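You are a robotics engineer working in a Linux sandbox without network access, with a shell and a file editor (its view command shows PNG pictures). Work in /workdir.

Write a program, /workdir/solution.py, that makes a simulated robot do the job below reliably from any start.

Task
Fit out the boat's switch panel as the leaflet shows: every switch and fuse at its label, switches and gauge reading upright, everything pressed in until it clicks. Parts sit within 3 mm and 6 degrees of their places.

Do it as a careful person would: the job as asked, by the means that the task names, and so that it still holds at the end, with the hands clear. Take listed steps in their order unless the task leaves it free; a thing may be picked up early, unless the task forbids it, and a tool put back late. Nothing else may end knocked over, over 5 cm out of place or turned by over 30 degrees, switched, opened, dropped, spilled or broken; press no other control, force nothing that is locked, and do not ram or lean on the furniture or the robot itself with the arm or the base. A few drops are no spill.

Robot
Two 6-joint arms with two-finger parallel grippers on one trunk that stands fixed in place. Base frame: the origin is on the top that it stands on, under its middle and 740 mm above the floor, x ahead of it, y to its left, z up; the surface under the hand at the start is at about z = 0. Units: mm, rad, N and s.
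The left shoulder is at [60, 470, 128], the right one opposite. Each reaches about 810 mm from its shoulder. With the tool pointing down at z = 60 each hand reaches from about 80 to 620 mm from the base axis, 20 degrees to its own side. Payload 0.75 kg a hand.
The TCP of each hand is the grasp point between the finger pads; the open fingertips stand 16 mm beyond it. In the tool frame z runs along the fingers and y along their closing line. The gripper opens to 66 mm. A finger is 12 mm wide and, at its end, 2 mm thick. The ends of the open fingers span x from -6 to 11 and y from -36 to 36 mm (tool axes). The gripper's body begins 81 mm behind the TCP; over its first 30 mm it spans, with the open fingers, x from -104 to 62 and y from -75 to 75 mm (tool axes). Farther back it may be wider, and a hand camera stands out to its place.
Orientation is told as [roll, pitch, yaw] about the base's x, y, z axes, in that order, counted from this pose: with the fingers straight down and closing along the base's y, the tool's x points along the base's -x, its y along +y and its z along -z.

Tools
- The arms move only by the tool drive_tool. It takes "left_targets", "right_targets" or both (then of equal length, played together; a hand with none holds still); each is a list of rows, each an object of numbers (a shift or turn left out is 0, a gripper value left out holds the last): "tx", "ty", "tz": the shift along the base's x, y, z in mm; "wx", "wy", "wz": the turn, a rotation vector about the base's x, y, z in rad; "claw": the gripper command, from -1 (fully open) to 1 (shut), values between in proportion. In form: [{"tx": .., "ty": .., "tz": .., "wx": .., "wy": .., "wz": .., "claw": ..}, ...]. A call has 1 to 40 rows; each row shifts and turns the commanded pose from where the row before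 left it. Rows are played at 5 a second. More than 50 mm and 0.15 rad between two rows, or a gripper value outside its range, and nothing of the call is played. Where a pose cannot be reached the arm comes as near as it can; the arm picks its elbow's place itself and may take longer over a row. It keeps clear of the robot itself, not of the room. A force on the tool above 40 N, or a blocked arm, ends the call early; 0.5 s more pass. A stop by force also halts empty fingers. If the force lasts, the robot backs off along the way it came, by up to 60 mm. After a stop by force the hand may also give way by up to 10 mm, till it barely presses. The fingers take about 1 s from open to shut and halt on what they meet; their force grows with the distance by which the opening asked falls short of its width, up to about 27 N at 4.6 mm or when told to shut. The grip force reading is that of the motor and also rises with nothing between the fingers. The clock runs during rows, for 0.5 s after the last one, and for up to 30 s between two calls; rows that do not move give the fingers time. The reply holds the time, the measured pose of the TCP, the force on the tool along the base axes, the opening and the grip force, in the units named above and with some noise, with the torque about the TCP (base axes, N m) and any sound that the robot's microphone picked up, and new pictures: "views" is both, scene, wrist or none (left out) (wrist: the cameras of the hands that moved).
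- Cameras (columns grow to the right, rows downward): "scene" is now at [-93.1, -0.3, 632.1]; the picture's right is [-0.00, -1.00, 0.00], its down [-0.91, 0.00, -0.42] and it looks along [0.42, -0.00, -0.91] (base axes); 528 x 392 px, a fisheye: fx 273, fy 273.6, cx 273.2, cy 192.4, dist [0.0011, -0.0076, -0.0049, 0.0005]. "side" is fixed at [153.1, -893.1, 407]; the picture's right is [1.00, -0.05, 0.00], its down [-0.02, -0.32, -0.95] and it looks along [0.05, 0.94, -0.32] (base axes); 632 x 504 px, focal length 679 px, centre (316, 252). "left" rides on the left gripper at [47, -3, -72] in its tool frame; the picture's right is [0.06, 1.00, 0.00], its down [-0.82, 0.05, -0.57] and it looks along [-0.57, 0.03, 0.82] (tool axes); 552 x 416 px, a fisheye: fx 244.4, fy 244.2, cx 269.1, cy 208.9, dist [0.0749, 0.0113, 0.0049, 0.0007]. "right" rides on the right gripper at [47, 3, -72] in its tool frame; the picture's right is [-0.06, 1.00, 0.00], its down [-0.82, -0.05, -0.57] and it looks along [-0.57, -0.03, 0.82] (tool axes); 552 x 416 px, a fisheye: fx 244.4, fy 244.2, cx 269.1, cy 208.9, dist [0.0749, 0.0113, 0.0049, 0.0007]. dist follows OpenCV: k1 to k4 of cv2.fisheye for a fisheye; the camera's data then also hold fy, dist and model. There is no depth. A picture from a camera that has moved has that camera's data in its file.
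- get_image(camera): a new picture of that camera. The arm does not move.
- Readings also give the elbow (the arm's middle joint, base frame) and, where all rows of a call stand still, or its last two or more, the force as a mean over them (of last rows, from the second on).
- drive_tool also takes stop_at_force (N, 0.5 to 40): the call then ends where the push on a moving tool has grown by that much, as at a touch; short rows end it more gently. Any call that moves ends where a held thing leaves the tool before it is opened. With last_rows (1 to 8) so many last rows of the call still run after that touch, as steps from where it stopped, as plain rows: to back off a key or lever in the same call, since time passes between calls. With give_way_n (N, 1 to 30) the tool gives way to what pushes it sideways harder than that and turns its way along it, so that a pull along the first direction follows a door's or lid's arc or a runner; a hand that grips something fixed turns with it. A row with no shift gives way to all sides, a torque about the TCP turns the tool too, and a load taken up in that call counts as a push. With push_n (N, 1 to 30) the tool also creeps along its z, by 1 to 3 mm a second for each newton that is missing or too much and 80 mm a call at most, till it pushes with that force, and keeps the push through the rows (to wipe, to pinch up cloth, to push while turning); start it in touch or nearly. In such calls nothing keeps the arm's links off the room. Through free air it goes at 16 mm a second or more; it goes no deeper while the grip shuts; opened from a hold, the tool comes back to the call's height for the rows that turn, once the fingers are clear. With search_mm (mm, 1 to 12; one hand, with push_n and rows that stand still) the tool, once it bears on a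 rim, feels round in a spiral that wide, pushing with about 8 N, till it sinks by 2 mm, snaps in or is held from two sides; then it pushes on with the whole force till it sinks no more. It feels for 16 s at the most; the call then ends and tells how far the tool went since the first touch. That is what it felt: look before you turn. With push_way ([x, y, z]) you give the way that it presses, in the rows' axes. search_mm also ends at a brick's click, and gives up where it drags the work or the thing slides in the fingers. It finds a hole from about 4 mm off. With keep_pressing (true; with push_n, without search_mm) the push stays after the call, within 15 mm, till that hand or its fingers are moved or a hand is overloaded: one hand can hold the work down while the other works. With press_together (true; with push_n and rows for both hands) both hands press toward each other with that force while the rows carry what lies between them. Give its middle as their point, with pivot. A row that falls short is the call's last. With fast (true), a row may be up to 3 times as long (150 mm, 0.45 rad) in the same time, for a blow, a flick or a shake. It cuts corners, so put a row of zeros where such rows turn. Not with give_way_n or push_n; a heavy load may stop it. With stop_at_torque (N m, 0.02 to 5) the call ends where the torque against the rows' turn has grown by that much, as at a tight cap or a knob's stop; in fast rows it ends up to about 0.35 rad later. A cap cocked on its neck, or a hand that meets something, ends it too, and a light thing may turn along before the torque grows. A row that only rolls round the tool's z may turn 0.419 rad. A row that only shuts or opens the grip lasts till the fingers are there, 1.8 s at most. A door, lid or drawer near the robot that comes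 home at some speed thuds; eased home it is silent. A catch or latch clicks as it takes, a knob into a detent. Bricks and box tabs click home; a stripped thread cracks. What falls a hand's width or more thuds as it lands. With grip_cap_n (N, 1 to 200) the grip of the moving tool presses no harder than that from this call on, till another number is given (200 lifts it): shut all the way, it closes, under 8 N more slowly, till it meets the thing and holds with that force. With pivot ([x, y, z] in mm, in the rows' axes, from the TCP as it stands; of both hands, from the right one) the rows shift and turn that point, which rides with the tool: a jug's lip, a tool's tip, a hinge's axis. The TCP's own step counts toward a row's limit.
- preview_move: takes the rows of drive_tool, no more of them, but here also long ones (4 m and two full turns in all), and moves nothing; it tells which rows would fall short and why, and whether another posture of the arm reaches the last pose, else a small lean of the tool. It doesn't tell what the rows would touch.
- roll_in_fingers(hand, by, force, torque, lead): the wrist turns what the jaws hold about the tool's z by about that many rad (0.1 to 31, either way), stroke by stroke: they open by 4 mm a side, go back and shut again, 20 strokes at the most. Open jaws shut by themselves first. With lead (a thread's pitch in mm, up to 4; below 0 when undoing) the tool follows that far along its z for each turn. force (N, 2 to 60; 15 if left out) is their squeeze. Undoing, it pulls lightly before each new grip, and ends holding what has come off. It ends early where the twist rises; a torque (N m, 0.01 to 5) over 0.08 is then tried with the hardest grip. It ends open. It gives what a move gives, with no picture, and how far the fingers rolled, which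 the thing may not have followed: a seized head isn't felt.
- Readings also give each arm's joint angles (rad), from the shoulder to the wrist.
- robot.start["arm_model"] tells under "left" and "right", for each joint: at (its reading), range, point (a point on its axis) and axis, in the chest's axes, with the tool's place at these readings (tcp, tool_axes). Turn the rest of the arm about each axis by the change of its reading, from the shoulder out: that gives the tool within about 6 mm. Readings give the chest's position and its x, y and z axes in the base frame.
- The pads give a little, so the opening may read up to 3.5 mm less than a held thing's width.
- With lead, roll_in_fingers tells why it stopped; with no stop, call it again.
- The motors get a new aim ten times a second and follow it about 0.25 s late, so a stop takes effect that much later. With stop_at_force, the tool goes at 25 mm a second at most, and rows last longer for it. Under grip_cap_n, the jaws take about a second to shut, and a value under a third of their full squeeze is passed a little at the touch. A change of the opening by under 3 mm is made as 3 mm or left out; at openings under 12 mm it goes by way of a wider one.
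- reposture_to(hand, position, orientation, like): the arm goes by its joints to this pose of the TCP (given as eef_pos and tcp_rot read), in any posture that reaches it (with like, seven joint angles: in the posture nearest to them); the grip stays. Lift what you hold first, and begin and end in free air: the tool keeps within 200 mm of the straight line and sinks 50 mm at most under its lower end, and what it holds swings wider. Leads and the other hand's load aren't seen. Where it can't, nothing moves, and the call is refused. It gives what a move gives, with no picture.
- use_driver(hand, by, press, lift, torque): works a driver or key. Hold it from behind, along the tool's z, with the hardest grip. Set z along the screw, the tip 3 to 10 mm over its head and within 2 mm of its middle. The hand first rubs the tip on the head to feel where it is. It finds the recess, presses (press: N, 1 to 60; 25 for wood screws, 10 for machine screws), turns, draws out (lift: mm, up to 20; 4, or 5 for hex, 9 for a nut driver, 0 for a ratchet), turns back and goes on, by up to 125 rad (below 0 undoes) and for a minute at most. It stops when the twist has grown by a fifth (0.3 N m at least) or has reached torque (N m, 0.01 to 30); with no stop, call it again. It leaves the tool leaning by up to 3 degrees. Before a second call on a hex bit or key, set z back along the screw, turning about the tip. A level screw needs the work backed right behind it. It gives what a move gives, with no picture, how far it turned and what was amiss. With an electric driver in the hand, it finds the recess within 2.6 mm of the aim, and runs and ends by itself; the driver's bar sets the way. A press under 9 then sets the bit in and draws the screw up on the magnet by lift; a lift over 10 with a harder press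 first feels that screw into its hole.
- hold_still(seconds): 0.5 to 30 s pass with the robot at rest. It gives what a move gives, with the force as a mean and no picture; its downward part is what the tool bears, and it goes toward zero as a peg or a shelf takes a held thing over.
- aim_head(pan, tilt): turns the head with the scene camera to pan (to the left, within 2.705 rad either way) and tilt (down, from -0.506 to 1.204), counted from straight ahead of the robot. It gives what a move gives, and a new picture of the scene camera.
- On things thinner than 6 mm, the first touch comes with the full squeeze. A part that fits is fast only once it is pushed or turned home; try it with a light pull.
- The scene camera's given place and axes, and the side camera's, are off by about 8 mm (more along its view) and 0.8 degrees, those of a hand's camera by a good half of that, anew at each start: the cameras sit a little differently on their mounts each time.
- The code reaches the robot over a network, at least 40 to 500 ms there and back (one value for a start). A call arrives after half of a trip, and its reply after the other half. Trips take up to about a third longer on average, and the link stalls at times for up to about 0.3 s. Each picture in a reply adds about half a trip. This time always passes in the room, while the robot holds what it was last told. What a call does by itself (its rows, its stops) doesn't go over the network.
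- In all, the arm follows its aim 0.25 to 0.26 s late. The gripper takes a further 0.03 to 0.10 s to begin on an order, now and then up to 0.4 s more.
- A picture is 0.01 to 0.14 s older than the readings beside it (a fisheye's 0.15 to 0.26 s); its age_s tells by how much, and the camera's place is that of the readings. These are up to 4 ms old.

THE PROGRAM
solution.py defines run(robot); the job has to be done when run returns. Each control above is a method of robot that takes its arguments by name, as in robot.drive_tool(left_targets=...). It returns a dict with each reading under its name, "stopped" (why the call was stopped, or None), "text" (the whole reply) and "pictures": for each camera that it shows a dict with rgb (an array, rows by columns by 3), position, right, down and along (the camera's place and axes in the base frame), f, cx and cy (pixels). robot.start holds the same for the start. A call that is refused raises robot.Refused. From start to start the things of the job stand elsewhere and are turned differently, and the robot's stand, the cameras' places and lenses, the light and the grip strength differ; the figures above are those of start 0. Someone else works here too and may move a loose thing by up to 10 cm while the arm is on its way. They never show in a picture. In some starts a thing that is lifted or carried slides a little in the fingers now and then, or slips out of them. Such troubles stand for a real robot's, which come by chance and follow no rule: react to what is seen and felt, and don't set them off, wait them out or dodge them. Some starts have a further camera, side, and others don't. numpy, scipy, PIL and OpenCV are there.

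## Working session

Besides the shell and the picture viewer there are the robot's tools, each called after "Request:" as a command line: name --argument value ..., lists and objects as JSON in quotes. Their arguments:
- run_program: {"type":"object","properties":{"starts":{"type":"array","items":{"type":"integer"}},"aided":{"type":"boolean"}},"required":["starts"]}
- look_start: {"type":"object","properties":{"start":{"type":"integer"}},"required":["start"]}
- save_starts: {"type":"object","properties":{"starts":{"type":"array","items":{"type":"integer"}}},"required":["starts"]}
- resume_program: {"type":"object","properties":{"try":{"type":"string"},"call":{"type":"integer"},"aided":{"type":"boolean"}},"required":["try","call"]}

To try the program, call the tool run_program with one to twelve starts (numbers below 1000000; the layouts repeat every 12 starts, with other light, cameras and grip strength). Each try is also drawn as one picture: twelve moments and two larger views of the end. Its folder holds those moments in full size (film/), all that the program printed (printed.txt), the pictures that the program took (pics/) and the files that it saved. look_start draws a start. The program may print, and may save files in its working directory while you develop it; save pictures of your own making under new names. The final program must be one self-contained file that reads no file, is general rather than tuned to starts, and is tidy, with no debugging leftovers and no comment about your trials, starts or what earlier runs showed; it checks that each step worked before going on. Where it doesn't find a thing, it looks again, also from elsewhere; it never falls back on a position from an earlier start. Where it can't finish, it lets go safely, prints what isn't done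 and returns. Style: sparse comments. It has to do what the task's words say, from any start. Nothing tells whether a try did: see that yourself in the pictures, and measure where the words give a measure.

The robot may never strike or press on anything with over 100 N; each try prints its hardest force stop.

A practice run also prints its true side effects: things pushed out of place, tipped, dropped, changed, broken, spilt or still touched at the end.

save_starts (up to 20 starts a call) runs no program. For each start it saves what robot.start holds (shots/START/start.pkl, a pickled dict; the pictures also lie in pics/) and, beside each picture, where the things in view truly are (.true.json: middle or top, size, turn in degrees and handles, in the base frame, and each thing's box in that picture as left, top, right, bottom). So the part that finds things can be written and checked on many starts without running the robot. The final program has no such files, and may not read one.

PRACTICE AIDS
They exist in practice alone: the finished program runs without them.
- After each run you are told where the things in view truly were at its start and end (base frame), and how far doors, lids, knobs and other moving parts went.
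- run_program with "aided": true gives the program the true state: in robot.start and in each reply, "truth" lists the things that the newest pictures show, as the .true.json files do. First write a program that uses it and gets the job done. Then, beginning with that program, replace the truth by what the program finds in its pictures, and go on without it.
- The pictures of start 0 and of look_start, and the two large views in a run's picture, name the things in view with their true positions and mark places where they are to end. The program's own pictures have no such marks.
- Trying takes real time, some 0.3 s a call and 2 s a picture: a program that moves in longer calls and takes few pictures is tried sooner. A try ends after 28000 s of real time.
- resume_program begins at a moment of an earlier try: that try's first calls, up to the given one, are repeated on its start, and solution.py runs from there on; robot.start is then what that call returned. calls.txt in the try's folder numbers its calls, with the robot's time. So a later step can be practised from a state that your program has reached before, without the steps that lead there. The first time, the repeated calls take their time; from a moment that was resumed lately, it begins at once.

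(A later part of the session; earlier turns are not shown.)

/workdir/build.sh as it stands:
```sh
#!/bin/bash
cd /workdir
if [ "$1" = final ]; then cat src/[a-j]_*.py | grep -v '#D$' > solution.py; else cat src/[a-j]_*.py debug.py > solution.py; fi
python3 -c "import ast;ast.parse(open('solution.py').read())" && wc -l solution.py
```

View /workdir/runs/055_start610/film.png

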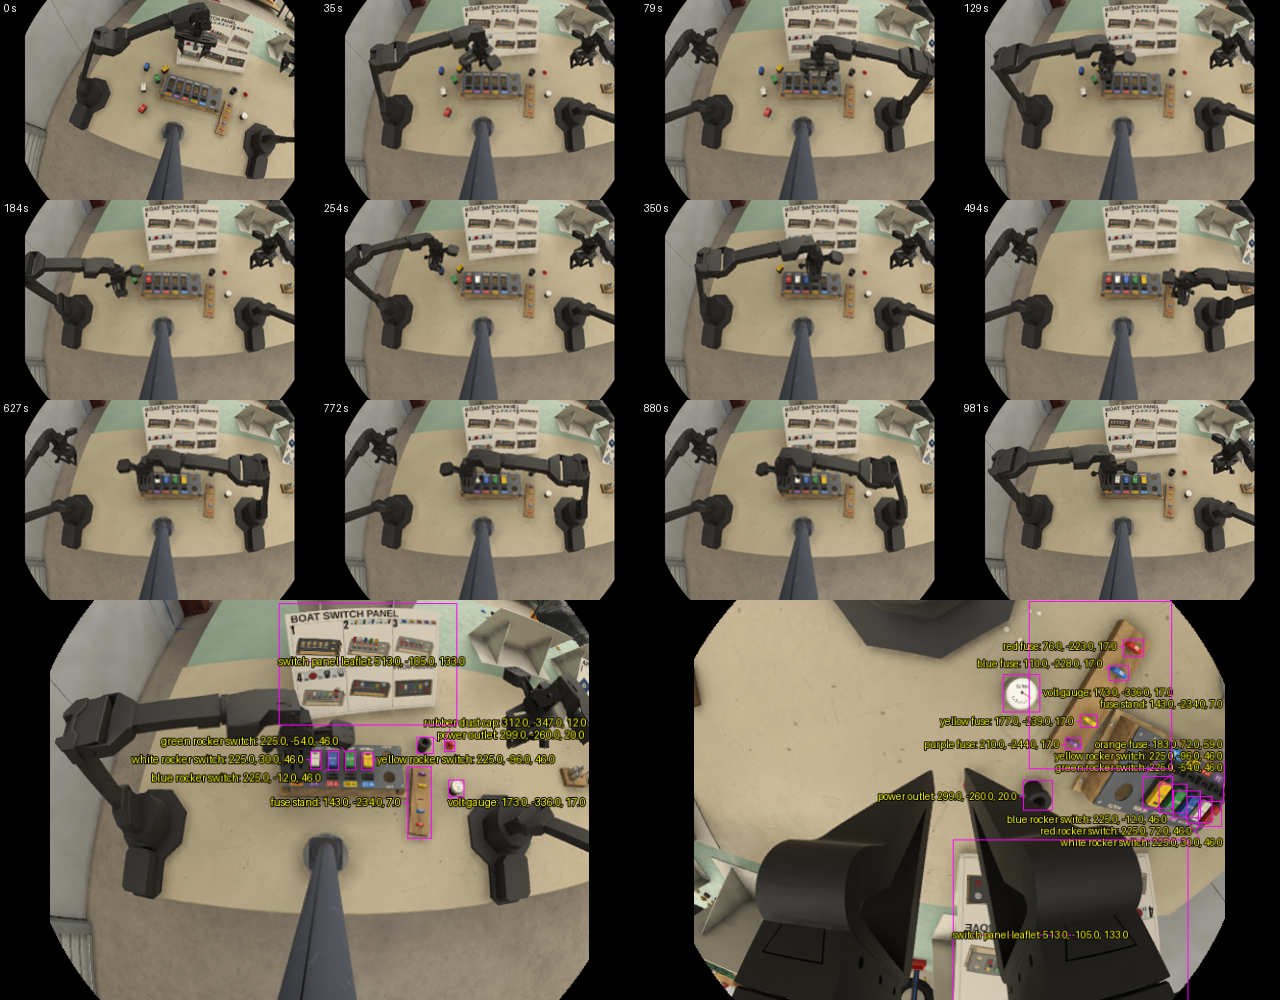

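```bash
cd /workdir; ls runs/055_start610 runs/055_start610/pics | head -30; wc -l runs/055_start610/calls.txt; sed -n '200,330p' runs/055_start610/calls.txt | cut -c1-200
```

```text
runs/055_start610:
calls.txt
film
film.png
pics
printed.txt
solution.py

runs/055_start610/pics:
000_left.json
000_left.png
000_right.json
000_right.png
000_scene.json
000_scene.png
000_side.json
000_side.png
005_left.json
005_left.png
007_right.json
007_right.png
008_scene.json
008_scene.png
009_scene.json
009_scene.png
012_left.json
012_left.png
016_left.json
016_left.png
020_left.json
653 runs/055_start610/calls.txt
200 330.1 s drive_tool
201 332.1 s drive_tool
202 333.5 s drive_tool
203 334.9 s drive_tool
204 336.3 s drive_tool
205 337.7 s drive_tool
206 339.1 s drive_tool
207 340.5 s drive_tool
208 342.7 s drive_tool
209 345.2 s drive_tool
210 345.4 s preview_move
211 350.0 s drive_tool
212 351.2 s drive_tool
213 352.6 s drive_tool
214 354.0 s drive_tool
215 355.4 s drive_tool
216 356.5 s drive_tool
217 358.1 s drive_tool
218 359.5 s drive_tool
219 360.9 s drive_tool
220 362.3 s drive_tool
221 363.7 s drive_tool
222 365.1 s drive_tool
223 366.5 s drive_tool
224 367.9 s drive_tool
225 369.4 s drive_tool
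226 370.8 s drive_tool
227 372.2 s drive_tool
228 374.0 s drive_tool
229 376.4 s drive_tool
230 377.6 s drive_tool
231 378.8 s drive_tool
232 380.0 s drive_tool
233 381.4 s drive_tool
234 382.6 s drive_tool
235 383.9 s drive_tool
236 385.7 s drive_tool
237 387.7 s drive_tool
238 388.2 s preview_move
239 388.3 s preview_move
240 388.4 s preview_move
241 393.0 s drive_tool
242 394.0 s drive_tool
243 394.3 s preview_move
244 394.4 s preview_move
245 394.5 s preview_move
246 396.9 s drive_tool
247 398.3 s drive_tool
248 399.7 s drive_tool
249 400.8 s drive_tool
250 402.7 s drive_tool
251 404.1 s drive_tool
252 405.5 s drive_tool
253 406.9 s drive_tool
254 408.3 s drive_tool
255 410.5 s drive_tool
256 413.0 s drive_tool
257 413.1 s preview_move
258 418.4 s drive_tool
259 419.4 s drive_tool
260 420.4 s drive_tool
261 421.9 s drive_tool
262 423.3 s drive_tool
263 424.7 s drive_tool
264 426.1 s drive_tool
265 427.5 s drive_tool
266 428.9 s drive_tool
267 430.3 s drive_tool
268 431.7 s drive_tool
269 433.1 s drive_tool
270 434.5 s drive_tool
271 435.5 s drive_tool
272 437.0 s drive_tool
273 438.4 s drive_tool
274 439.9 s drive_tool
275 441.2 s drive_tool
276 442.7 s drive_tool
277 444.5 s drive_tool
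278 446.9 s drive_tool
279 448.1 s drive_tool
280 449.3 s drive_tool
281 450.5 s drive_tool
282 451.7 s drive_tool
283 452.9 s drive_tool
284 454.7 s drive_tool
285 456.7 s drive_tool
286 457.2 s preview_move
287 463.4 s drive_tool
288 463.5 s preview_move
289 467.5 s drive_tool
290 469.4 s preview_move
291 469.5 s preview_move
292 469.6 s preview_move
293 473.0 s drive_tool
294 474.0 s drive_tool
295 474.5 s preview_move
296 474.6 s preview_move
297 474.7 s preview_move
298 477.1 s drive_tool
299 478.1 s drive_tool
300 480.1 s drive_tool
301 481.6 s drive_tool
302 483.0 s drive_tool
303 484.4 s drive_tool
304 485.8 s drive_tool
305 487.2 s drive_tool
306 488.6 s drive_tool
307 490.8 s drive_tool
308 493.8 s drive_tool
309 493.9 s preview_move
310 498.7 s drive_tool
311 499.9 s drive_tool
312 501.4 s drive_tool
313 502.4 s drive_tool
314 503.4 s drive_tool
315 505.1 s drive_tool
316 506.5 s drive_tool
317 507.9 s drive_tool
318 509.3 s drive_tool
319 510.7 s drive_tool
320 512.1 s drive_tool
321 513.9 s drive_tool
322 515.1 s drive_tool
323 516.3 s drive_tool
324 517.5 s drive_tool
325 518.8 s drive_tool
326 520.0 s drive_tool
327 522.1 s drive_tool
328 524.6 s drive_tool
329 527.2 s drive_tool
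330 528.2 s drive_tool
```

```bash
cd /workdir && cat src/e_arm.py src/g_plan.py
```

```text
# ---------------------------------------------------------------- moving an arm

MOUNTS = {"left": pose_of([48.5, -3.4, -71.5, -0.4885, -0.4617, 1.4589]),
          "right": pose_of([48.7, 3.0, -72.3, -0.4666, -0.4979, 1.5727])}
ROW = ("tx", "ty", "tz", "wx", "wy", "wz")
STIFFNESS = np.array([43, 260, 250, 10, 37, 10]) * 1e3  # N mm per rad
RUN_UP = np.array([5, 6, 6, 9, 9, 9]) * 1e-3  # rad
JOINTS = np.arange(6)


class Arm:
    """Poses are where the tool truly is: the joints' readings plus their calibrated offsets."""

    def __init__(self, robot, hand):
        self.robot, self.hand = robot, hand
        self.links = Links(robot.start, hand)
        self.offsets, self.mount, self.other, self.clicked = np.zeros(6), MOUNTS[hand], None, False
        self.lags = np.array([[-0.5, -26, -17, 0, 0, -0.5], [0.5, -2, -5, 0, 3.5, 0.5]]) * 1e-3  # turning back, forth
        self.vague, self.reach = np.ones((2, 6)), 390.0
        self.part = self.width = None  # what it holds, and the fingers' gap on it
        self.hold = self.settled = None  # that part's pose in the tool's frame: now, and as it came to rest there
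        self.side = np.sign(self.links.shoulder[1])
        self.home = flat(250, 430 * self.side, -0.3 * self.side, 200) @ DOWN
        self.note(robot.start)
        self.aim, self.astray = self.reading, True
        self.sync()

    def repose(self, aim):
        """Goes to a pose by the joints, with the elbow up. The commanded pose is a known one afterwards."""
        like = np.insert(self.links.joints(aim) * self.links.signs, 2, 0)
        orientation = Rotation.from_matrix((aim @ inverse(DOWN))[:3, :3]).as_euler("xyz")
        with contextlib.suppress(self.robot.Refused):
            self.note(self.robot.reposture_to(hand=self.hand, position=aim[:3, 3].tolist(),
                                              orientation=orientation.tolist(), like=like.tolist()))
            self.aim, self.astray = aim, False

    def sync(self):
        """In free air, takes up a known command. A stretched arm draws in, lest its elbow fold the wrong way."""
        if self.astray:
            aim = self.reading
            while self.links.joints(aim)[2] - self.links.crank < 0.6:
                aim = shift(*3 * unit((self.links.shoulder - aim[:3, 3])[:2])) @ aim
            self.repose(aim)

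    def note(self, reply):
        rot = Rotation.from_euler("xyz", reply[self.hand + "_tcp_rot"]).as_matrix()
        self.reading = frame(rot, reply[self.hand + "_eef_pos"]) @ DOWN
        at, q = self.reading[:3, 3], self.links.joints(self.reading)
        q += np.clip(np.delete(reply[self.hand + "_joint angles"], 2) * self.links.signs - q, -0.004, 0.004) / 2
        self.angles = q + np.linalg.pinv(self.links.jacobian(q, at)[:3]) @ (at - self.links.tool(q)[:3, 3])
        self.opening = reply[self.hand + "_grip_width"]
        self.force = np.array(reply.get(self.hand + "_mean force", reply[self.hand + "_ft_force"]))  #D
        for sound in re.findall("snap|pop", str(reply.get("heard"))):
            self.clicked = sound == "snap"
        self.reply = reply

    @property
    def pose(self):
        return self.links.tool(self.angles + self.offsets)

    @property
    def camera(self):
        return self.pose @ self.mount

    def parked(self):
        return np.linalg.norm(self.pose[:3, 3] - self.home[:3, 3]) < 45

    def fingers(self):
        return finger_model(self.opening), inverse(self.mount)

    def drive(self, aims=(), opening=None, rest=1, look=False, **options):
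        """Plays commanded joint angles as rows. Returns the picture if one is asked for."""
        rows = []
        for aim in map(self.links.tool, aims):
            move = between(self.aim, aim)
            n = 1 + int(max(np.linalg.norm(move[:3]) / 48, np.linalg.norm(move[3:]) / 0.145))
            rows += [dict(zip(ROW, (move / n).tolist()))] * n
            self.aim = aim
        rows += [{}] * rest
        if opening is not None:
            rows = [dict(row, claw=float(np.clip(1 - opening / 33, -1, 1))) for row in rows]
        while rows:
            part, rows = rows[:40], rows[40:]
            self.note(self.robot.drive_tool(**{self.hand + "_targets": part}, **options,
                                            views="wrist" if look and not rows else "none"))
            if self.reply["stopped"]:
                self.aim, self.astray = self.links.tool(self.angles + self.lags.mean(0)), True
                break
        if look:
            return Picture(self.reply["pictures"][self.hand]) if self.hand in self.reply["pictures"] else self.look()

    def look(self):
        return self.drive(look=True)

    def learn(self, moved):
        """Takes in how far the joints that have just turned freely came to rest from their commands."""
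        side, sure = (moved > 0).astype(int), np.abs(moved) > 0.003
        gain = sure * self.vague[side, JOINTS] / (1 + self.vague[side, JOINTS])
        news = gain * np.clip(self.links.joints(self.aim) - self.angles - self.lags[side, JOINTS], -0.01, 0.01)
        alike = np.array([1, 0, 0.2, 1, 1, 1])
        self.lags[side, JOINTS] += news
        self.lags[1 - side, JOINTS] += alike * news
        band, scale = self.lags[1] - self.lags[0], self.reach / 390
        plausible = np.clip(band, (0, 0.016 * scale, 0.008, 0, 0, 0), (1, 0.04 * scale, 0.026, 1, 1, 1))
        self.lags[1 - side, JOINTS] += sure * (2 * side - 1) * (band - plausible)
        self.vague[side, JOINTS] *= 1 - gain
        self.vague[1 - side, JOINTS] *= 1 - alike * gain
        self.vague += 0.01

    def follow(self, poses, free=True, **options):
        """Moves through true poses, each joint led by the lag that friction gives it."""
        first = last = self.angles
        lag, aims, way = self.links.joints(self.aim) - first, [], np.zeros(6)
        for pose in poses:
            q = self.links.joints(pose) - self.offsets
            share = np.clip(np.abs(q - last) / 0.002, 0, 1)
            reach = np.linalg.norm((pose[:3, 3] - self.links.shoulder)[:2])
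            self.lags[0, 1] -= 7e-5 * (reach - self.reach)  # the farther out, the harder the shoulder lifts
            self.reach = reach
            lag = lag + share * (np.where(q > last, self.lags[1], self.lags[0]) - lag)
            way = (q - last) + way * (way * (q - last) > 0)
            aims.append(q + lag)
            last = q
        picture = self.drive(aims, **options)
        self.vague = np.minimum(self.vague + 3 * np.abs(last - first).max(), 1.5)
        if free and not self.reply["stopped"]:
            self.learn(way * (np.abs(way) > 0.012))
        return picture

    def go(self, goal, step=25.0, **options):
        return self.follow(line(self.pose, goal, step), **options)

    def allows(self, poses):
        """Asks the robot whether it can follow these poses."""
        last, rows = self.aim, []
        for pose in poses[::-(1 + len(poses) // 40)][::-1]:
            aim = self.links.tool(self.links.joints(pose) - self.offsets)
            rows.append(dict(zip(ROW, between(last, aim).tolist())))
            last = aim
        try:
            return "every row is in reach" in self.robot.preview_move(**{self.hand + "_targets": rows})["text"]
        except self.robot.Refused:
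            return False

    def reaches(self, pose, above=65):
        """Whether it can come down on a pose. While the other arm is in the way, the robot cannot tell."""
        way = sweep(self, raised(self.pose, 120), shift(z=above) @ pose) + [shift(z=z) @ pose for z in (above / 2, -8)]
        return not self.other.parked() or self.allows(way)

    def relax(self, **options):
        """Takes the strain out of the joints, so that they do not creep."""
        return self.drive([self.angles + self.lags.mean(0)], **options)

    def step(self, change, **options):
        """Turns joints by small angles. As they stick, the light ones take a run-up and the shoulder lifts first."""
        before, rest, wanted = self.angles, self.lags.mean(0), self.angles + change
        short = (change != 0) & (np.abs(change) < 0.008)
        way = np.where(short & np.isin(JOINTS, (1, 2)), 1, np.sign(change))
        run_up = short * (way * RUN_UP - (way != np.sign(change)) * change)
        lag = np.where(way == 0, rest, self.lags[(way > 0).astype(int), JOINTS])
        back = before - run_up + np.where(short, self.lags[(way < 0).astype(int), JOINTS], rest)
        self.drive([back, back] * int(short.any()) + [wanted + lag], **options)
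        if not self.reply["stopped"]:
            self.learn(np.where(short, way, change))

    def settle(self, goal, within=1.0, tries=6):
        """Closes in on a nearby pose, to within so many mm at the fingertips."""
        wanted = self.links.joints(goal) - self.offsets
        for attempt in range(tries + 1):
            error = wanted - self.angles
            slopes = self.links.jacobian(self.angles, apply(self.pose, (0, 0, 25))) * np.repeat([1, 60], 3)[:, None]
            miss, shares = np.linalg.norm(slopes @ error), np.abs(error) * np.linalg.norm(slopes, axis=0)
            if miss < within or attempt == tries or self.reply["stopped"]:
                return miss
            self.step(error * (shares > min(0.6 * within, 0.7 * shares.max())))

    def trim(self, point, target, within=0.25, tries=30):
        """Aims the wrist so that lowering the shoulder alone brings a point of the tool onto a target."""
        for attempt in range(tries + 1):
            at = apply(self.pose, point)
            slopes = self.links.jacobian(self.angles + self.offsets, at)[:3]
            change = np.zeros(6)
            change[[1, 3, 4]] = np.linalg.solve(slopes[:, [1, 3, 4]], target - at)
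            change[1] = 0
            off = np.abs(change) * np.linalg.norm(slopes[:2], axis=0)
            wrong = off > within * (1 + attempt / 12)
            if not wrong.any() or attempt == tries or self.reply["stopped"]:
                return np.linalg.norm(off)
            self.step(change * wrong)

    def dip(self, depth, beyond=0.0):
        """Lowers the hand by the shoulder alone, by so many mm and an angle beyond."""
        lever = -self.links.jacobian(self.angles, self.pose[:3, 3])[2, 1]
        q, change = self.angles + self.lags.mean(0), depth / lever + beyond
        q[1] = self.angles[1] + self.lags[1, 1]
        self.drive([q + (JOINTS == 1) * change * share for share in (0.6, 0.85, 1)])

    def bear(self, pose, point, forces, **options):
        """Holds a pose while a point of the tool exerts one force after the other."""
        q = self.links.joints(pose) - self.offsets
        strains = np.asarray(forces) @ self.links.jacobian(q, apply(self.links.tool(q), point))[:3] / STIFFNESS
        lags = self.lags.mean(0) + np.clip(strains / 0.004, -1, 1) * (self.lags[1] - self.lags[0]) / 2
        self.drive(q + lags + strains, **options)


class Calibration:
    """The panel's place, the joints' offsets and the cameras' mounts that best explain the views of the panel."""

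    def __init__(self, arms, panel):
        self.arms, self.guess, self.panel, self.views = arms, panel, panel, []
        self.mounts = [arm.mount for arm in arms]
        each = [0.025, 0.008, 0.008, 0.05, 0.04, 0.05, 0.3, 0.2, 0.4, 0.002, 0.0025, 0.001]
        self.prior = np.linalg.inv(spread(12, 12, 0.15, 0.0005, 0.0005, 0.025, *each * len(arms)))
        self.state, self.covariance = np.zeros(len(self.prior)), np.linalg.inv(self.prior)

    def slopes(self, arm, angles):
        """The camera's pose, and how each unknown moves it against the panel."""
        k, into = 6 + 12 * self.arms.index(arm), adjoint(inverse(self.panel))
        tool = arm.links.tool(angles + arm.offsets)
        slopes = np.zeros((6, len(self.state)))
        slopes[:, :6] = -np.eye(6)
        slopes[:, k:k + 6] = into @ arm.links.jacobian(angles + arm.offsets, np.zeros(3))
        slopes[:, k + 6:k + 12] = into @ adjoint(tool)
        return tool @ arm.mount, slopes

    def doubt(self, arm):
        slopes = self.slopes(arm, arm.angles)[1]
        return slopes @ self.covariance @ slopes.T

    def add(self, arm, fit):
        to_tool = adjoint(inverse(fit.pose) @ inverse(arm.mount))
        noise = 3 * np.linalg.inv(fit.information + 1e-6 * np.eye(6))
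        noise += to_tool @ spread(0.2, 0.2, 0.2, 0.001, 0.001, 0.001) @ to_tool.T
        self.views.append((arm, arm.angles, fit.pose, np.linalg.inv(noise)))
        for step in range(3):
            normal, pull = self.prior.copy(), -self.prior @ self.state
            for viewer, angles, seen, weight in self.views:
                camera, slopes = self.slopes(viewer, angles)
                error = vector_of(inverse(self.panel) @ camera @ seen)
                if step:
                    weight = weight / (1 + error @ weight @ error / 25)
                normal += slopes.T @ weight @ slopes
                pull -= slopes.T @ weight @ error
            self.covariance = np.linalg.inv(normal)
            self.state += self.covariance @ pull
            self.panel = self.guess @ pose_of(self.state[:6])
            for each, mount, own in zip(self.arms, self.mounts, self.state[6:].reshape(-1, 12)):
                each.offsets, each.mount = own[:6].copy(), pose_of(own[6:]) @ mount


# ---------------------------------------------------------------- choosing grips and ways

Plan = namedtuple("Plan", "arm grip opening goal to_seat")


def raised(pose, height):
    return shift(z=max(0, height - pose[2, 3])) @ pose


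def sweep(arm, start, goal):
    """Poses from start to goal with the joints turning evenly, never below the straight line."""
    first, last = arm.links.joints(start), arm.links.joints(goal)
    n = 2 + int(max(np.linalg.norm(goal[:3, 3] - start[:3, 3]) / 26, np.abs(last - first).max() / 0.1))
    return [raised(arm.links.tool(first + (last - first) * s), start[2, 3] + (goal[2, 3] - start[2, 3]) * s)
            for s in np.linspace(0, 1, n + 1)[1:]]


def route(room, arm, goal, opening):
    """A way up, across and down that clears everything, as low as may be; None if there is none."""
    start, points = arm.pose, hand_points(max(opening, arm.opening))
    if arm.part:
        points = np.vstack([points, apply(arm.hold, arm.part.corners[::3])])
    drawn_back = [shift(*0.35 * (arm.home - pose)[:2, 3]) @ pose for pose in (start, goal)]
    for detour, height in itertools.product(([], [arm.home], drawn_back), (0, 70, 85, 100, 115, 130, 150, 180, 220)):
        stops = [raised(pose, height) for pose in (start, *detour, goal)]
        across = [stops[0]] + [pose for a, b in zip(stops, stops[1:]) for pose in sweep(arm, a, b)]
        short = np.linalg.norm(goal[:2, 3] - start[:2, 3]) < 12 and np.abs(between(start, goal)[3:]).max() < 0.2
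        gaps = room.gaps(across, points, arm.part, 60).min(0)
        clear = gaps.min() > 3 if short else gaps.min() > 14 and gaps[0] > 50
        if clear and min(map(arm.links.slack, across[1:])) > min(0, arm.links.slack(start) - 0.01):
            way = line(start, across[0], 15) + across + across[-1:] + line(across[-1], goal, 15)
            if arm.allows(way):
                return way
    return None


def strain(arm, pose):
    """How ill a pose suits an arm, which also has to come at it from above."""
    cost = 0
    for each in (pose, shift(z=65) @ pose):
        q, slack = arm.links.joints(each), arm.links.slack(each)
        if slack < 0.07:
            return np.inf
        cost += 1.5 * max(0, 0.85 - q[2] + arm.links.crank) + 2 * max(0, 0.3 - slack)
    return cost


def crowding(room, part, poses, opening):
    """How tight it is around the fingers in each pose; infinite where they touch or have no way out."""
    there, leaving, low, high = (room.gaps(shift(z=z) @ poses, hand_points(opening), part) for z in (0, 30, 65, 170))
    gaps, shut_in = np.minimum(there, leaving), np.maximum(low.min(1), high.min(1)) < 15
    return np.where((gaps.min(1) < 1.2) | shut_in, np.inf, 2.5 * np.exp(-np.maximum(gaps, 0) / 2).sum(1))


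def ratings(room, arms, part, pose, grips, spare):
    """For each arm and grip, the cost of holding a part that lies in a pose."""
    tools = pose @ np.array([grip.pose for grip in grips])
    widths, costs = np.array([grip.width for grip in grips]), np.full(len(grips), np.inf)
    steep = (tools[:, 2, 2] < -np.cos(0.98)) & (np.abs(tools[:, 2, 1]) < 0.3)
    for width in set(widths[steep]):
        chosen = steep & (widths == width)
        costs[chosen] = crowding(room, part, tools[chosen], width + spare) + 8 * np.abs(tools[chosen, 2, 1])
    return costs + [[strain(arm, tool) if cost < np.inf else 0 for cost, tool in zip(costs, tools)] for arm in arms]


def free_spots(room, part, side):
    """Clear places on the table for the arm on one side, the best first."""
    spots = np.array([shift(x, y, 20) for x in range(60, 441, 20) for y in range(-300, 301, 20)])
    spots = spots[apply(inverse(room.panel), spots[:, :3, 3])[:, 1] > -240]  # short of the table's front edge
    gaps = room.gaps(spots, np.zeros((1, 3)), part, 90)[:, 1:].min(1)
    reach = np.linalg.norm(spots[:, :2, 3] - (60, 470 * side), axis=1)
    costs = -gaps + 0.25 * np.abs(reach - 360) + 0.05 * np.linalg.norm(spots[:, :2, 3] - part.pose[:2, 3], axis=1)
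    chosen = []
    for k in np.argsort(costs):
        if gaps[k] > 45 and all(np.linalg.norm(spots[k, :2, 3] - other) > 70 for other in chosen):
            chosen.append(spots[k, :2, 3])
    return chosen[:5]


def goals_for(room, part):
    """Sets of poses to take a part to: its seat, failing that the table, where it can be taken anew."""
    if isinstance(part, Fuse) or part.upright:
        yield [room.panel @ seat for seat in part.seats()], True
    standing = [] if isinstance(part, Fuse) else part.rests[:1]
    lying = [rest @ turn(z=k * PI / 6) for rest in part.rests for k in range(0, 12, 1 if part.round else 6)
             if abs(rest[2, 2]) < 0.9 and not part.upright]
    if part.pose[2, 2] > -0.9:  # it keeps the same side up
        lying = [rest for rest in lying if unit(rest[2, :2]) @ unit(part.pose[2, :2]) > 0.95]
    own = np.sign(apply(room.panel, part.seat[:3, 3])[1] + 1e-9)
    for side, rests in itertools.product((own,) if part.upright else (own, -own), filter(None, (standing, lying))):
        for x, y in free_spots(room, part, side):
            yield [flat(x, y, yaw_of(room.panel) + k * PI / 6) @ rest for k in range(12) for rest in rests], False


def onward(room, arms, part, goal):
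    """What a goal costs by the turn to it and, if the part is to lie there, by standing it up afterwards."""
    if goal[2, 2] > 0.9:
        return 0.4 * np.linalg.norm(between(part.pose, goal)[3:]) * (not part.round)
    grips = [grip for grip in part.grips if grip.by_head and 0.55 < abs(grip.slant) < 0.85]
    cost = 2 * ratings(room, arms, part, goal, grips, 14).min()
    return min(cost, 20) if goal[2, 2] > part.pose[2, 2] + 0.3 else cost


def shunning(part, arm, grip):
    """A grip costs more the more often it has gone wrong."""
    failed = [plan.grip for plan in part.failures if plan.arm is arm]
    return max(0, sum(np.trace(each.pose[:3, :3].T @ grip.pose[:3, :3]) > 2.94 for each in failed) - 1)


def plan_for(room, arms, part):
    """The cheapest way to take a part on toward its seat."""
    spares = (14, 8, 5)
    taking = np.array([ratings(room, arms, part, part.pose, part.grips, each) + 0.08 * (14 - each) for each in spares])
    usable = np.flatnonzero(np.isfinite(taking).any((0, 1)))
    usable = [k for k in usable if not (part.upright and part.grips[k].by_corner)]
    for goals, to_seat in goals_for(room, part):
        limit = 0.95 if isinstance(part, Fuse) else 0.55
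        picked = [k for k in usable if not to_seat or part.grips[k].by_head and abs(part.grips[k].slant) < limit]
        if not picked:
            continue
        grips = [part.grips[k] for k in picked]
        early = shift(z=4 * (to_seat and not part.upright))  # a fuse held by its corners is let go half way in
        costs = np.array([ratings(room, arms, part, early @ goal, grips, 8) + onward(room, arms, part, goal)
                          for goal in goals])
        costs += taking.min(0)[:, picked] + [1.2 * abs(grip.slant) + (grip.width != part.head[0]) for grip in grips]
        costs += [[shunning(part, arm, grip) for grip in grips] for arm in arms]
        refused = set()
        for g, a, k in zip(*np.unravel_index(np.argsort(costs, None), costs.shape)):
            arm, grip = arms[a], grips[k]
            if costs[g, a, k] == np.inf or len(refused) > 40:
                break
            for key, tool in (((a, k), part.pose @ grip.pose), ((a, k, g), goals[g] @ grip.pose)):
                if key in refused or not arm.reaches(tool):
                    refused.add(key)
                    break
            else:
                return Plan(arm, grip, grip.width + spares[taking[:, a, picked[k]].argmin()], goals[g], to_seat)
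    return None


def touch_for(room, arms, part):
    """An arm, the point of its fingertips and its pose, to press on the top of a part."""
    grips = [grip for grip in part.grips if grip.by_head and abs(grip.slant) < 0.55 and grip.width == part.head[0]]
    costs = ratings(room, arms, part, part.pose, grips, 0) + [3 * abs(grip.slant) for grip in grips]
    for a, k in zip(*np.unravel_index(np.argsort(costs, None)[:30], costs.shape)):
        tip = np.array([3.8 + np.clip(53 * grips[k].slant, -5.3, 5.3), 0, 16])
        touch = part.pose @ shift(z=part.size[2]) @ frame(grips[k].pose[:3, :3]) @ shift(*-tip)
        if costs[a, k] < np.inf and arms[a].reaches(touch, 40):
            return arms[a], tip, touch
    raise Trouble(f"the {part.name} cannot be pressed")


def viewpoints(room, arms, point, height=105):
    """Arms and tool poses that show a point to the hand's camera, the easiest first, each from another side."""
    choices = []
    for arm, yaw, pitch in itertools.product(arms, np.arange(0, 2 * PI, PI / 6), (0, -0.25, 0.25)):
        pose = flat(*point[:2], yaw, point[2] + height) @ shift(-15 - 200 * pitch) @ turn(y=-pitch) @ DOWN
        if room.gaps([pose], hand_points(66)).min() > 15:
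            roll = abs(arm.links.joints(pose)[5] - arm.angles[5])
            choices.append((strain(arm, shift(z=-45) @ pose) + 2 * abs(pitch) + 0.1 * roll, yaw, arm, pose))
    used = []
    for cost, yaw, arm, pose in sorted(choices, key=lambda each: each[0]):
        if cost < np.inf and all(abs(wrap(yaw - other)) > 1.2 for other in used) and arm.reaches(pose, 10):
            used.append(yaw)
            yield arm, pose
```

```bash
cd /workdir && grep -n -v 'drive_tool\|preview' runs/055_start610/calls.txt; ls runs/055_start610/pics | grep png | tr '\n' ' '; cat lastpics.py; tail -30 runs/055_start610/calls.txt
```

```text
1:1 1.0 s reposture_to
2:2 1.8 s reposture_to
7:7 11.7 s aim_head
8:8 15.0 s aim_head
43:43 91.3 s aim_head
44:44 93.5 s aim_head
333:333 535.6 s aim_head
525:525 792.1 s aim_head
000_left.png 000_right.png 000_scene.png 000_side.png 005_left.png 007_right.png 008_scene.png 009_scene.png 012_left.png 016_left.png 020_left.png 024_left.png 028_left.png 035_right.png 038_right.png 042_right.png 046_right.png 050_right.png 055_scene.png 056_scene.png 062_left.png 068_left.png 072_left.png 079_left.png 110_left.png 116_left.png 122_left.png 127_left.png 134_left.png 160_left.png 166_left.png 175_left.png 183_left.png 195_left.png 222_left.png 227_left.png 232_left.png 241_left.png 250_left.png 272_left.png 278_left.png 285_left.png 291_left.png 297_left.png 323_left.png 327_right.png 333_right.png 338_right.png 346_right.png 354_right.png 374_scene.png 384_right.png 432_right.png 480_right.png 528_right.png 573_scene.png 583_right.png 634_right.png 681_right.png 705_left.png import sys,glob
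from PIL import Image,ImageDraw
run,a,b=sys.argv[1],int(sys.argv[2]),int(sys.argv[3])
n=lambda f:int(f.split('/')[-1].split('_')[0])
fs=sorted(glob.glob(f'runs/{run}/pics/*.png'),key=n)[a:b or None]
im=Image.new('RGB',(3*552,(len(fs)+2)//3*330))
for i,f in enumerate(fs):
    p=Image.open(f).crop((0,0,552,330)); ImageDraw.Draw(p).text((5,5),f.split('/')[-1],fill='yellow'); im.paste(p,(i%3*552,i//3*330))
im.save('v/a.png')
624 931.2 s drive_tool
625 933.2 s drive_tool
626 935.3 s drive_tool
627 937.3 s drive_tool
628 938.3 s drive_tool
629 940.1 s drive_tool
630 942.1 s drive_tool
631 942.5 s preview_move
632 948.5 s drive_tool
633 948.7 s preview_move
634 954.3 s drive_tool
635 955.7 s drive_tool
636 957.1 s drive_tool
637 958.5 s drive_tool
638 959.9 s drive_tool
639 961.3 s drive_tool
640 962.7 s drive_tool
641 964.1 s drive_tool
642 965.5 s drive_tool
643 967.0 s drive_tool
644 968.4 s drive_tool
645 969.9 s drive_tool
646 971.3 s drive_tool
647 972.5 s drive_tool
648 973.8 s drive_tool
649 975.0 s drive_tool
650 976.2 s drive_tool
651 977.2 s drive_tool
652 978.8 s drive_tool
653 980.6 s drive_tool
```

```bash
cd /workdir && cat resume_tail.py debug.py; cat src/d_kin.py
```

```text
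# practice only: the first parts are in already
_find_panel=Eyes.find_panel
def _fp(self):
    _find_panel(self)
    for part in self.room.parts[:__N__]: part.seated=True; part.pose=self.room.panel@part.seat
Eyes.find_panel=_fp
_fpanel=find_panel
def find_panel(p):
    s,pose=_fpanel(p); return s+0.2,pose
import pickle,sys,time,traceback
np.set_printoptions(precision=1,suppress=True,linewidth=200)
DEG=np.array([1,1,1,57.3,57.3,57.3]); KEPT=[]; TRACE=[]; import re,collections; ODD=collections.defaultdict(list)
def log(*a): print(*[('%.2f'%x if isinstance(x,float) else ' '.join(str(x).split())) for x in a],flush=True)
def keep(tag,a,part,reply,cam,room):
    if tag in('held','pre','sits') and reply.get('truth'):
        X=a.pose@a.hold if tag=='held' else part.pose
        for t in reply['truth']:
            if X is not None and t['name'].replace('rocker ','').endswith(part.name): log('   TRUE',tag,(t['centre']-apply(X,part.centre))@(a.pose[:3,:3] if tag=='held' else np.eye(3)),'tilt',t['tilt'],round(np.degrees(tilt_of(X))),'yaw',round(wrap(t['yaw']-np.degrees(yaw_of(X)),180)))
    if cam in reply['pictures']: KEPT.append(dict(tag=tag,cam=cam,time=reply['time'],pic=reply['pictures'][cam],truth=reply.get('truth'),part=part and part.name,tool=a and a.pose,mount=a and a.mount,opening=a and a.opening,hold=a.hold if a and a.part else None,panel=room.panel,stand=room.stand.pose,leaflet=room.leaflet,poses={p.name:p.pose for p in room.parts}))
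_note=Arm.note
def note(self,reply):
    _note(self,reply)
    st=[f.name for f in traceback.extract_stack(limit=7)[:-2]]
    TRACE.append(dict(time=reply['time'],hand=self.hand,by=st,aim=self.links.joints(self.aim) if hasattr(self,'aim') else None,q=self.angles,lags=self.lags.copy(),force=self.force,opening=self.opening,pose=self.pose,stopped=reply.get('stopped')))
    if reply.get('heard'): log('   ***',reply['heard'],reply['time'])
    for l in reply.get('text','').split('\n'):
        if len(TRACE)>4 and not reply.get('truth'): ODD[re.sub('[-0-9.]+','#',l)[:300]].append(round(reply['time']))
    if reply.get('stopped'): log('   STOP',reply['stopped'],reply['time'])
Arm.note=note
_run=run
def run(robot):
    t0=time.process_time()
    with open('out.txt','w') as sys.stdout:
        try: _run(robot)
        except Exception: traceback.print_exc(file=sys.stdout); sys.__stdout__.write('CRASH\n')
        finally: pickle.dump(KEPT,open('log.pkl','wb')); pickle.dump(TRACE,open('trace.pkl','wb')); [print('ODD',len(v),v[:8],k) for k,v in ODD.items() if len(v)<50]; print('cpu',round(time.process_time()-t0))
    sys.stdout=sys.__stdout__

# ---------------------------------------------------------------- an arm's geometry

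DOWN = turn(y=PI)


class Links:
    """Joints: waist, shoulder, elbow, forearm roll, wrist pitch, wrist roll; all turn right-handed."""

    def __init__(self, start, hand):
        model = start["arm_model"][hand]
        points = np.array(model["point"]) + start["chest position"]
        self.shoulder = points[1]
        upper = points[3] - points[1]
        self.upper, self.fore = np.linalg.norm(upper), np.linalg.norm(points[5] - points[3])
        self.hand = np.linalg.norm(np.add(model["tcp"], start["chest position"]) - points[5])
        out = np.cross(model["axis"][1], (0, 0, 1))
        self.crank = np.arctan2(upper @ out, upper[2]) - model["at"][1]
        self.limits = np.delete(np.array(model["range"]), 2, 0)
        mirror = np.sign(model["axis"][0][2])
        self.signs = np.array([mirror, 1, 1, mirror, 1, mirror])  # of the robot's own readings

    def frames(self, q):
        waist = frame(None, self.shoulder) @ turn(z=q[0])
        shoulder = waist @ turn(y=q[1])
        elbow = shoulder @ shift(self.upper * np.sin(self.crank), 0, self.upper * np.cos(self.crank)) @ turn(y=q[2])
        forearm = elbow @ shift(z=self.fore) @ turn(z=q[3])
        wrist = forearm @ turn(y=q[4])
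        return waist, shoulder, elbow, forearm, wrist, wrist @ turn(z=q[5]) @ shift(z=self.hand)

    def tool(self, q):
        return self.frames(q)[-1]

    def jacobian(self, q, at):
        """Per joint, the motion in base axes of a point that rides with the tool."""
        frames = self.frames(q)
        axes = np.array([f[:3, k] for f, k in zip(frames, (2, 1, 1, 2, 1, 2))])
        return np.vstack([np.cross(axes, [at - f[:3, 3] for f in frames]).T, axes.T])

    def joints(self, tool):
        """The posture for a tool pose; where that is too far off, the arm stretched toward it."""
        x, y, z = tool[:3, 3] - self.hand * tool[:3, 2] - self.shoulder
        span = np.sqrt(x * x + y * y + z * z)
        bend = np.arccos(np.clip((span ** 2 - self.upper ** 2 - self.fore ** 2) / (2 * self.upper * self.fore), -1, 1))
        inner = np.arctan2(self.fore * np.sin(bend), self.upper + self.fore * np.cos(bend))
        lean = np.arctan2(np.hypot(x, y), z) - inner
        waist = np.arctan2(y, x)
        rest = (turn(z=waist) @ turn(y=lean + bend))[:3, :3].T @ tool[:3, :3]
        return np.array([waist, lean - self.crank, bend + self.crank, np.arctan2(rest[1, 2], rest[0, 2]),
                         np.arccos(np.clip(rest[2, 2], -1, 1)), np.arctan2(rest[2, 1], -rest[2, 0])])

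    def slack(self, tool):
        """How far, in rad, a pose lies from the joints' ends and from the stretched arm or wrist."""
        q = self.joints(tool)
        return min((q - self.limits[:, 0]).min(), (self.limits[:, 1] - q).min(), q[2] - self.crank - 0.3, q[4] - 0.15)
```

```bash
cd /workdir && python3 lastpics.py 055_start610 -13 0
```

```text
(no output)
```

View /workdir/v/a.png

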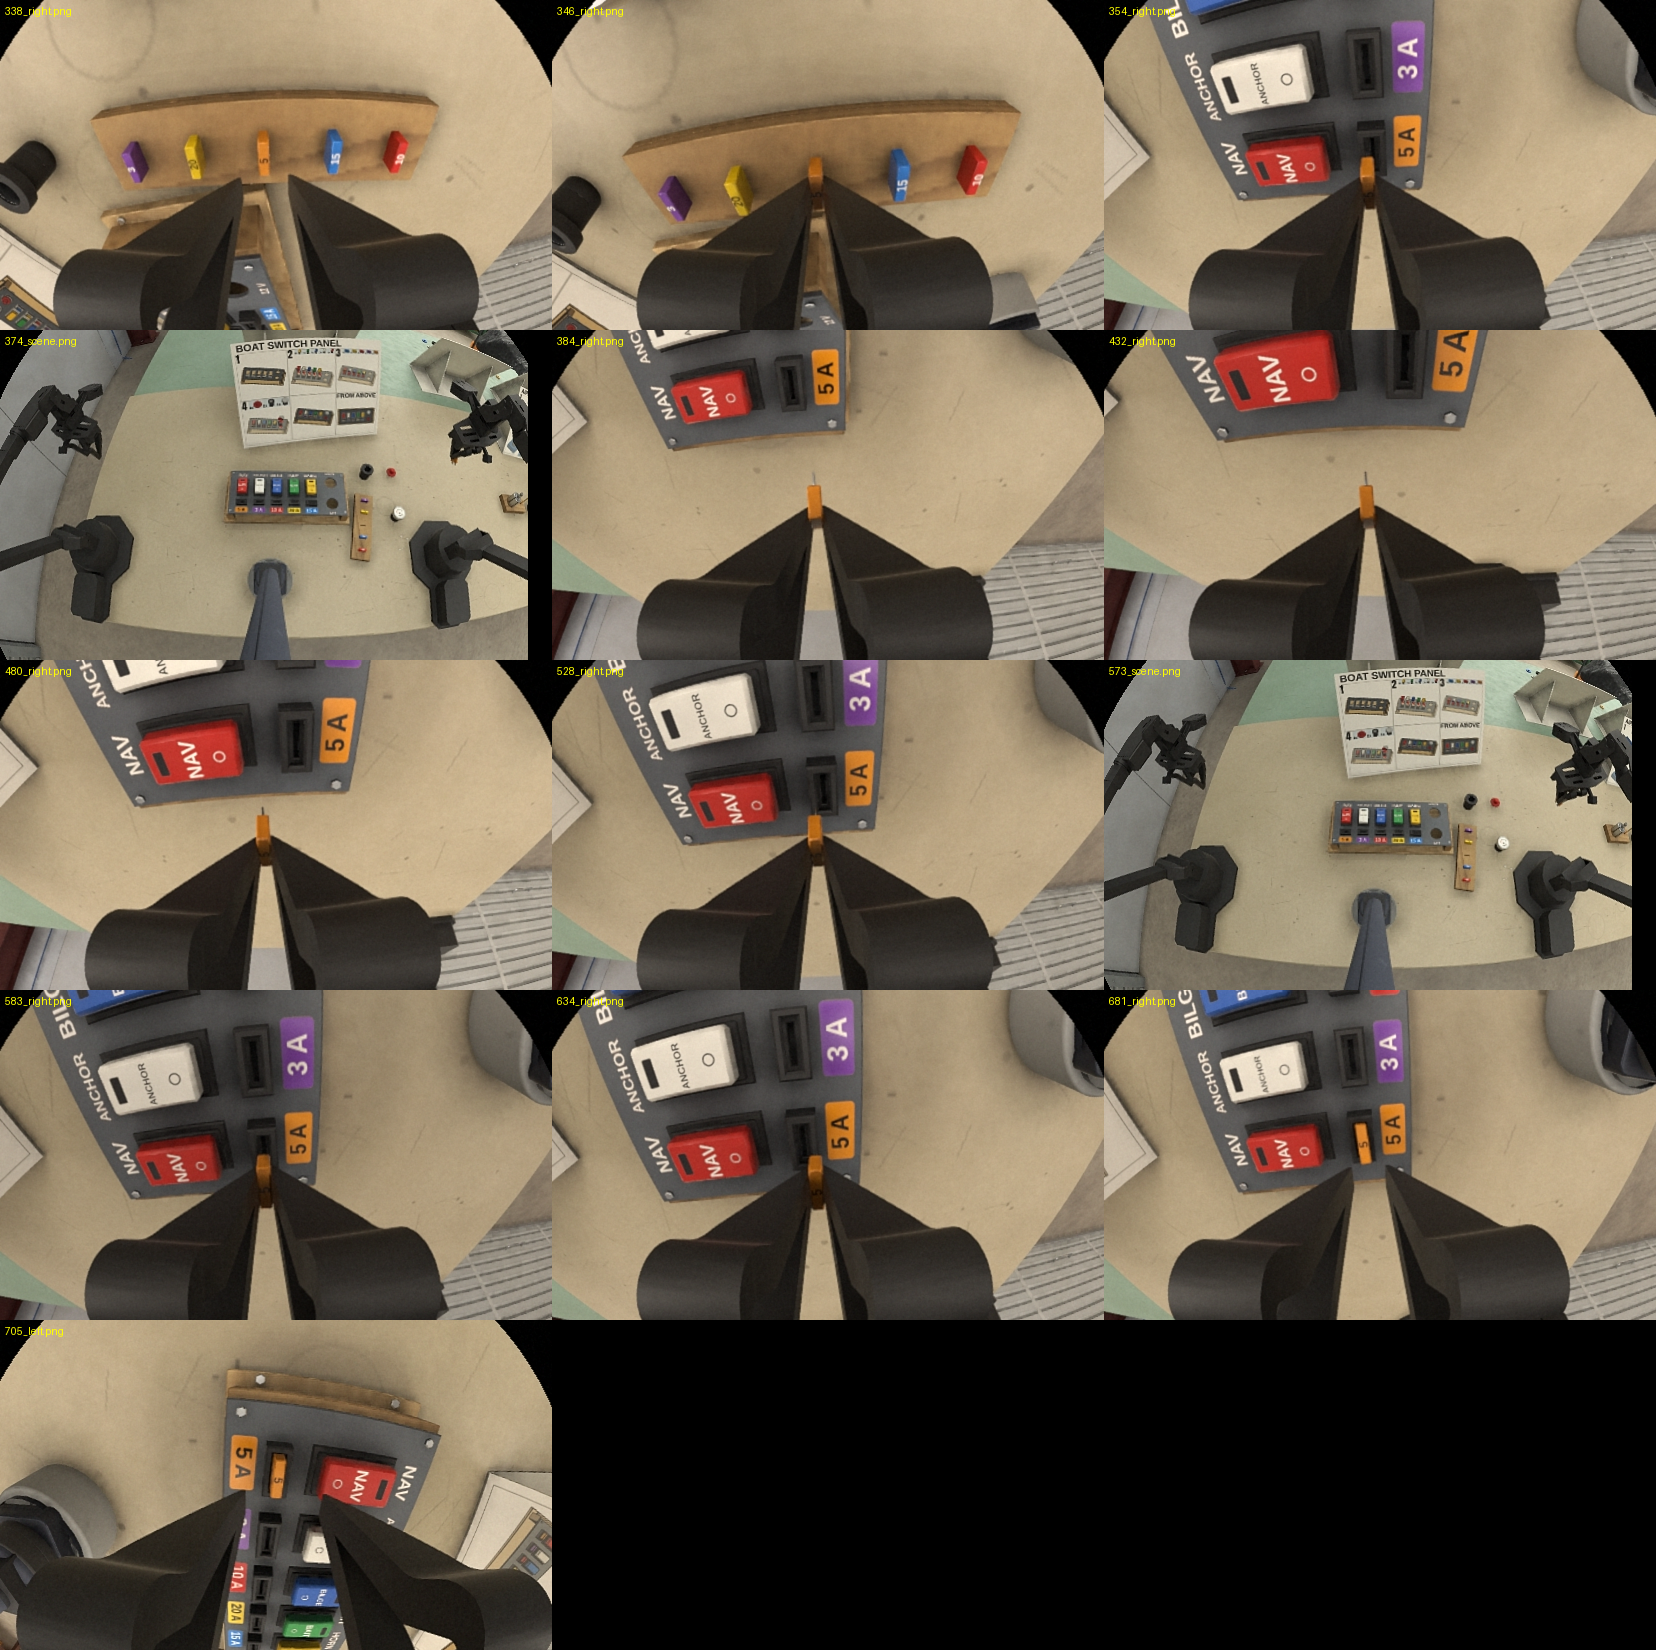

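```bash
cd /workdir && ./build.sh
```

```text
2005 solution.py
```

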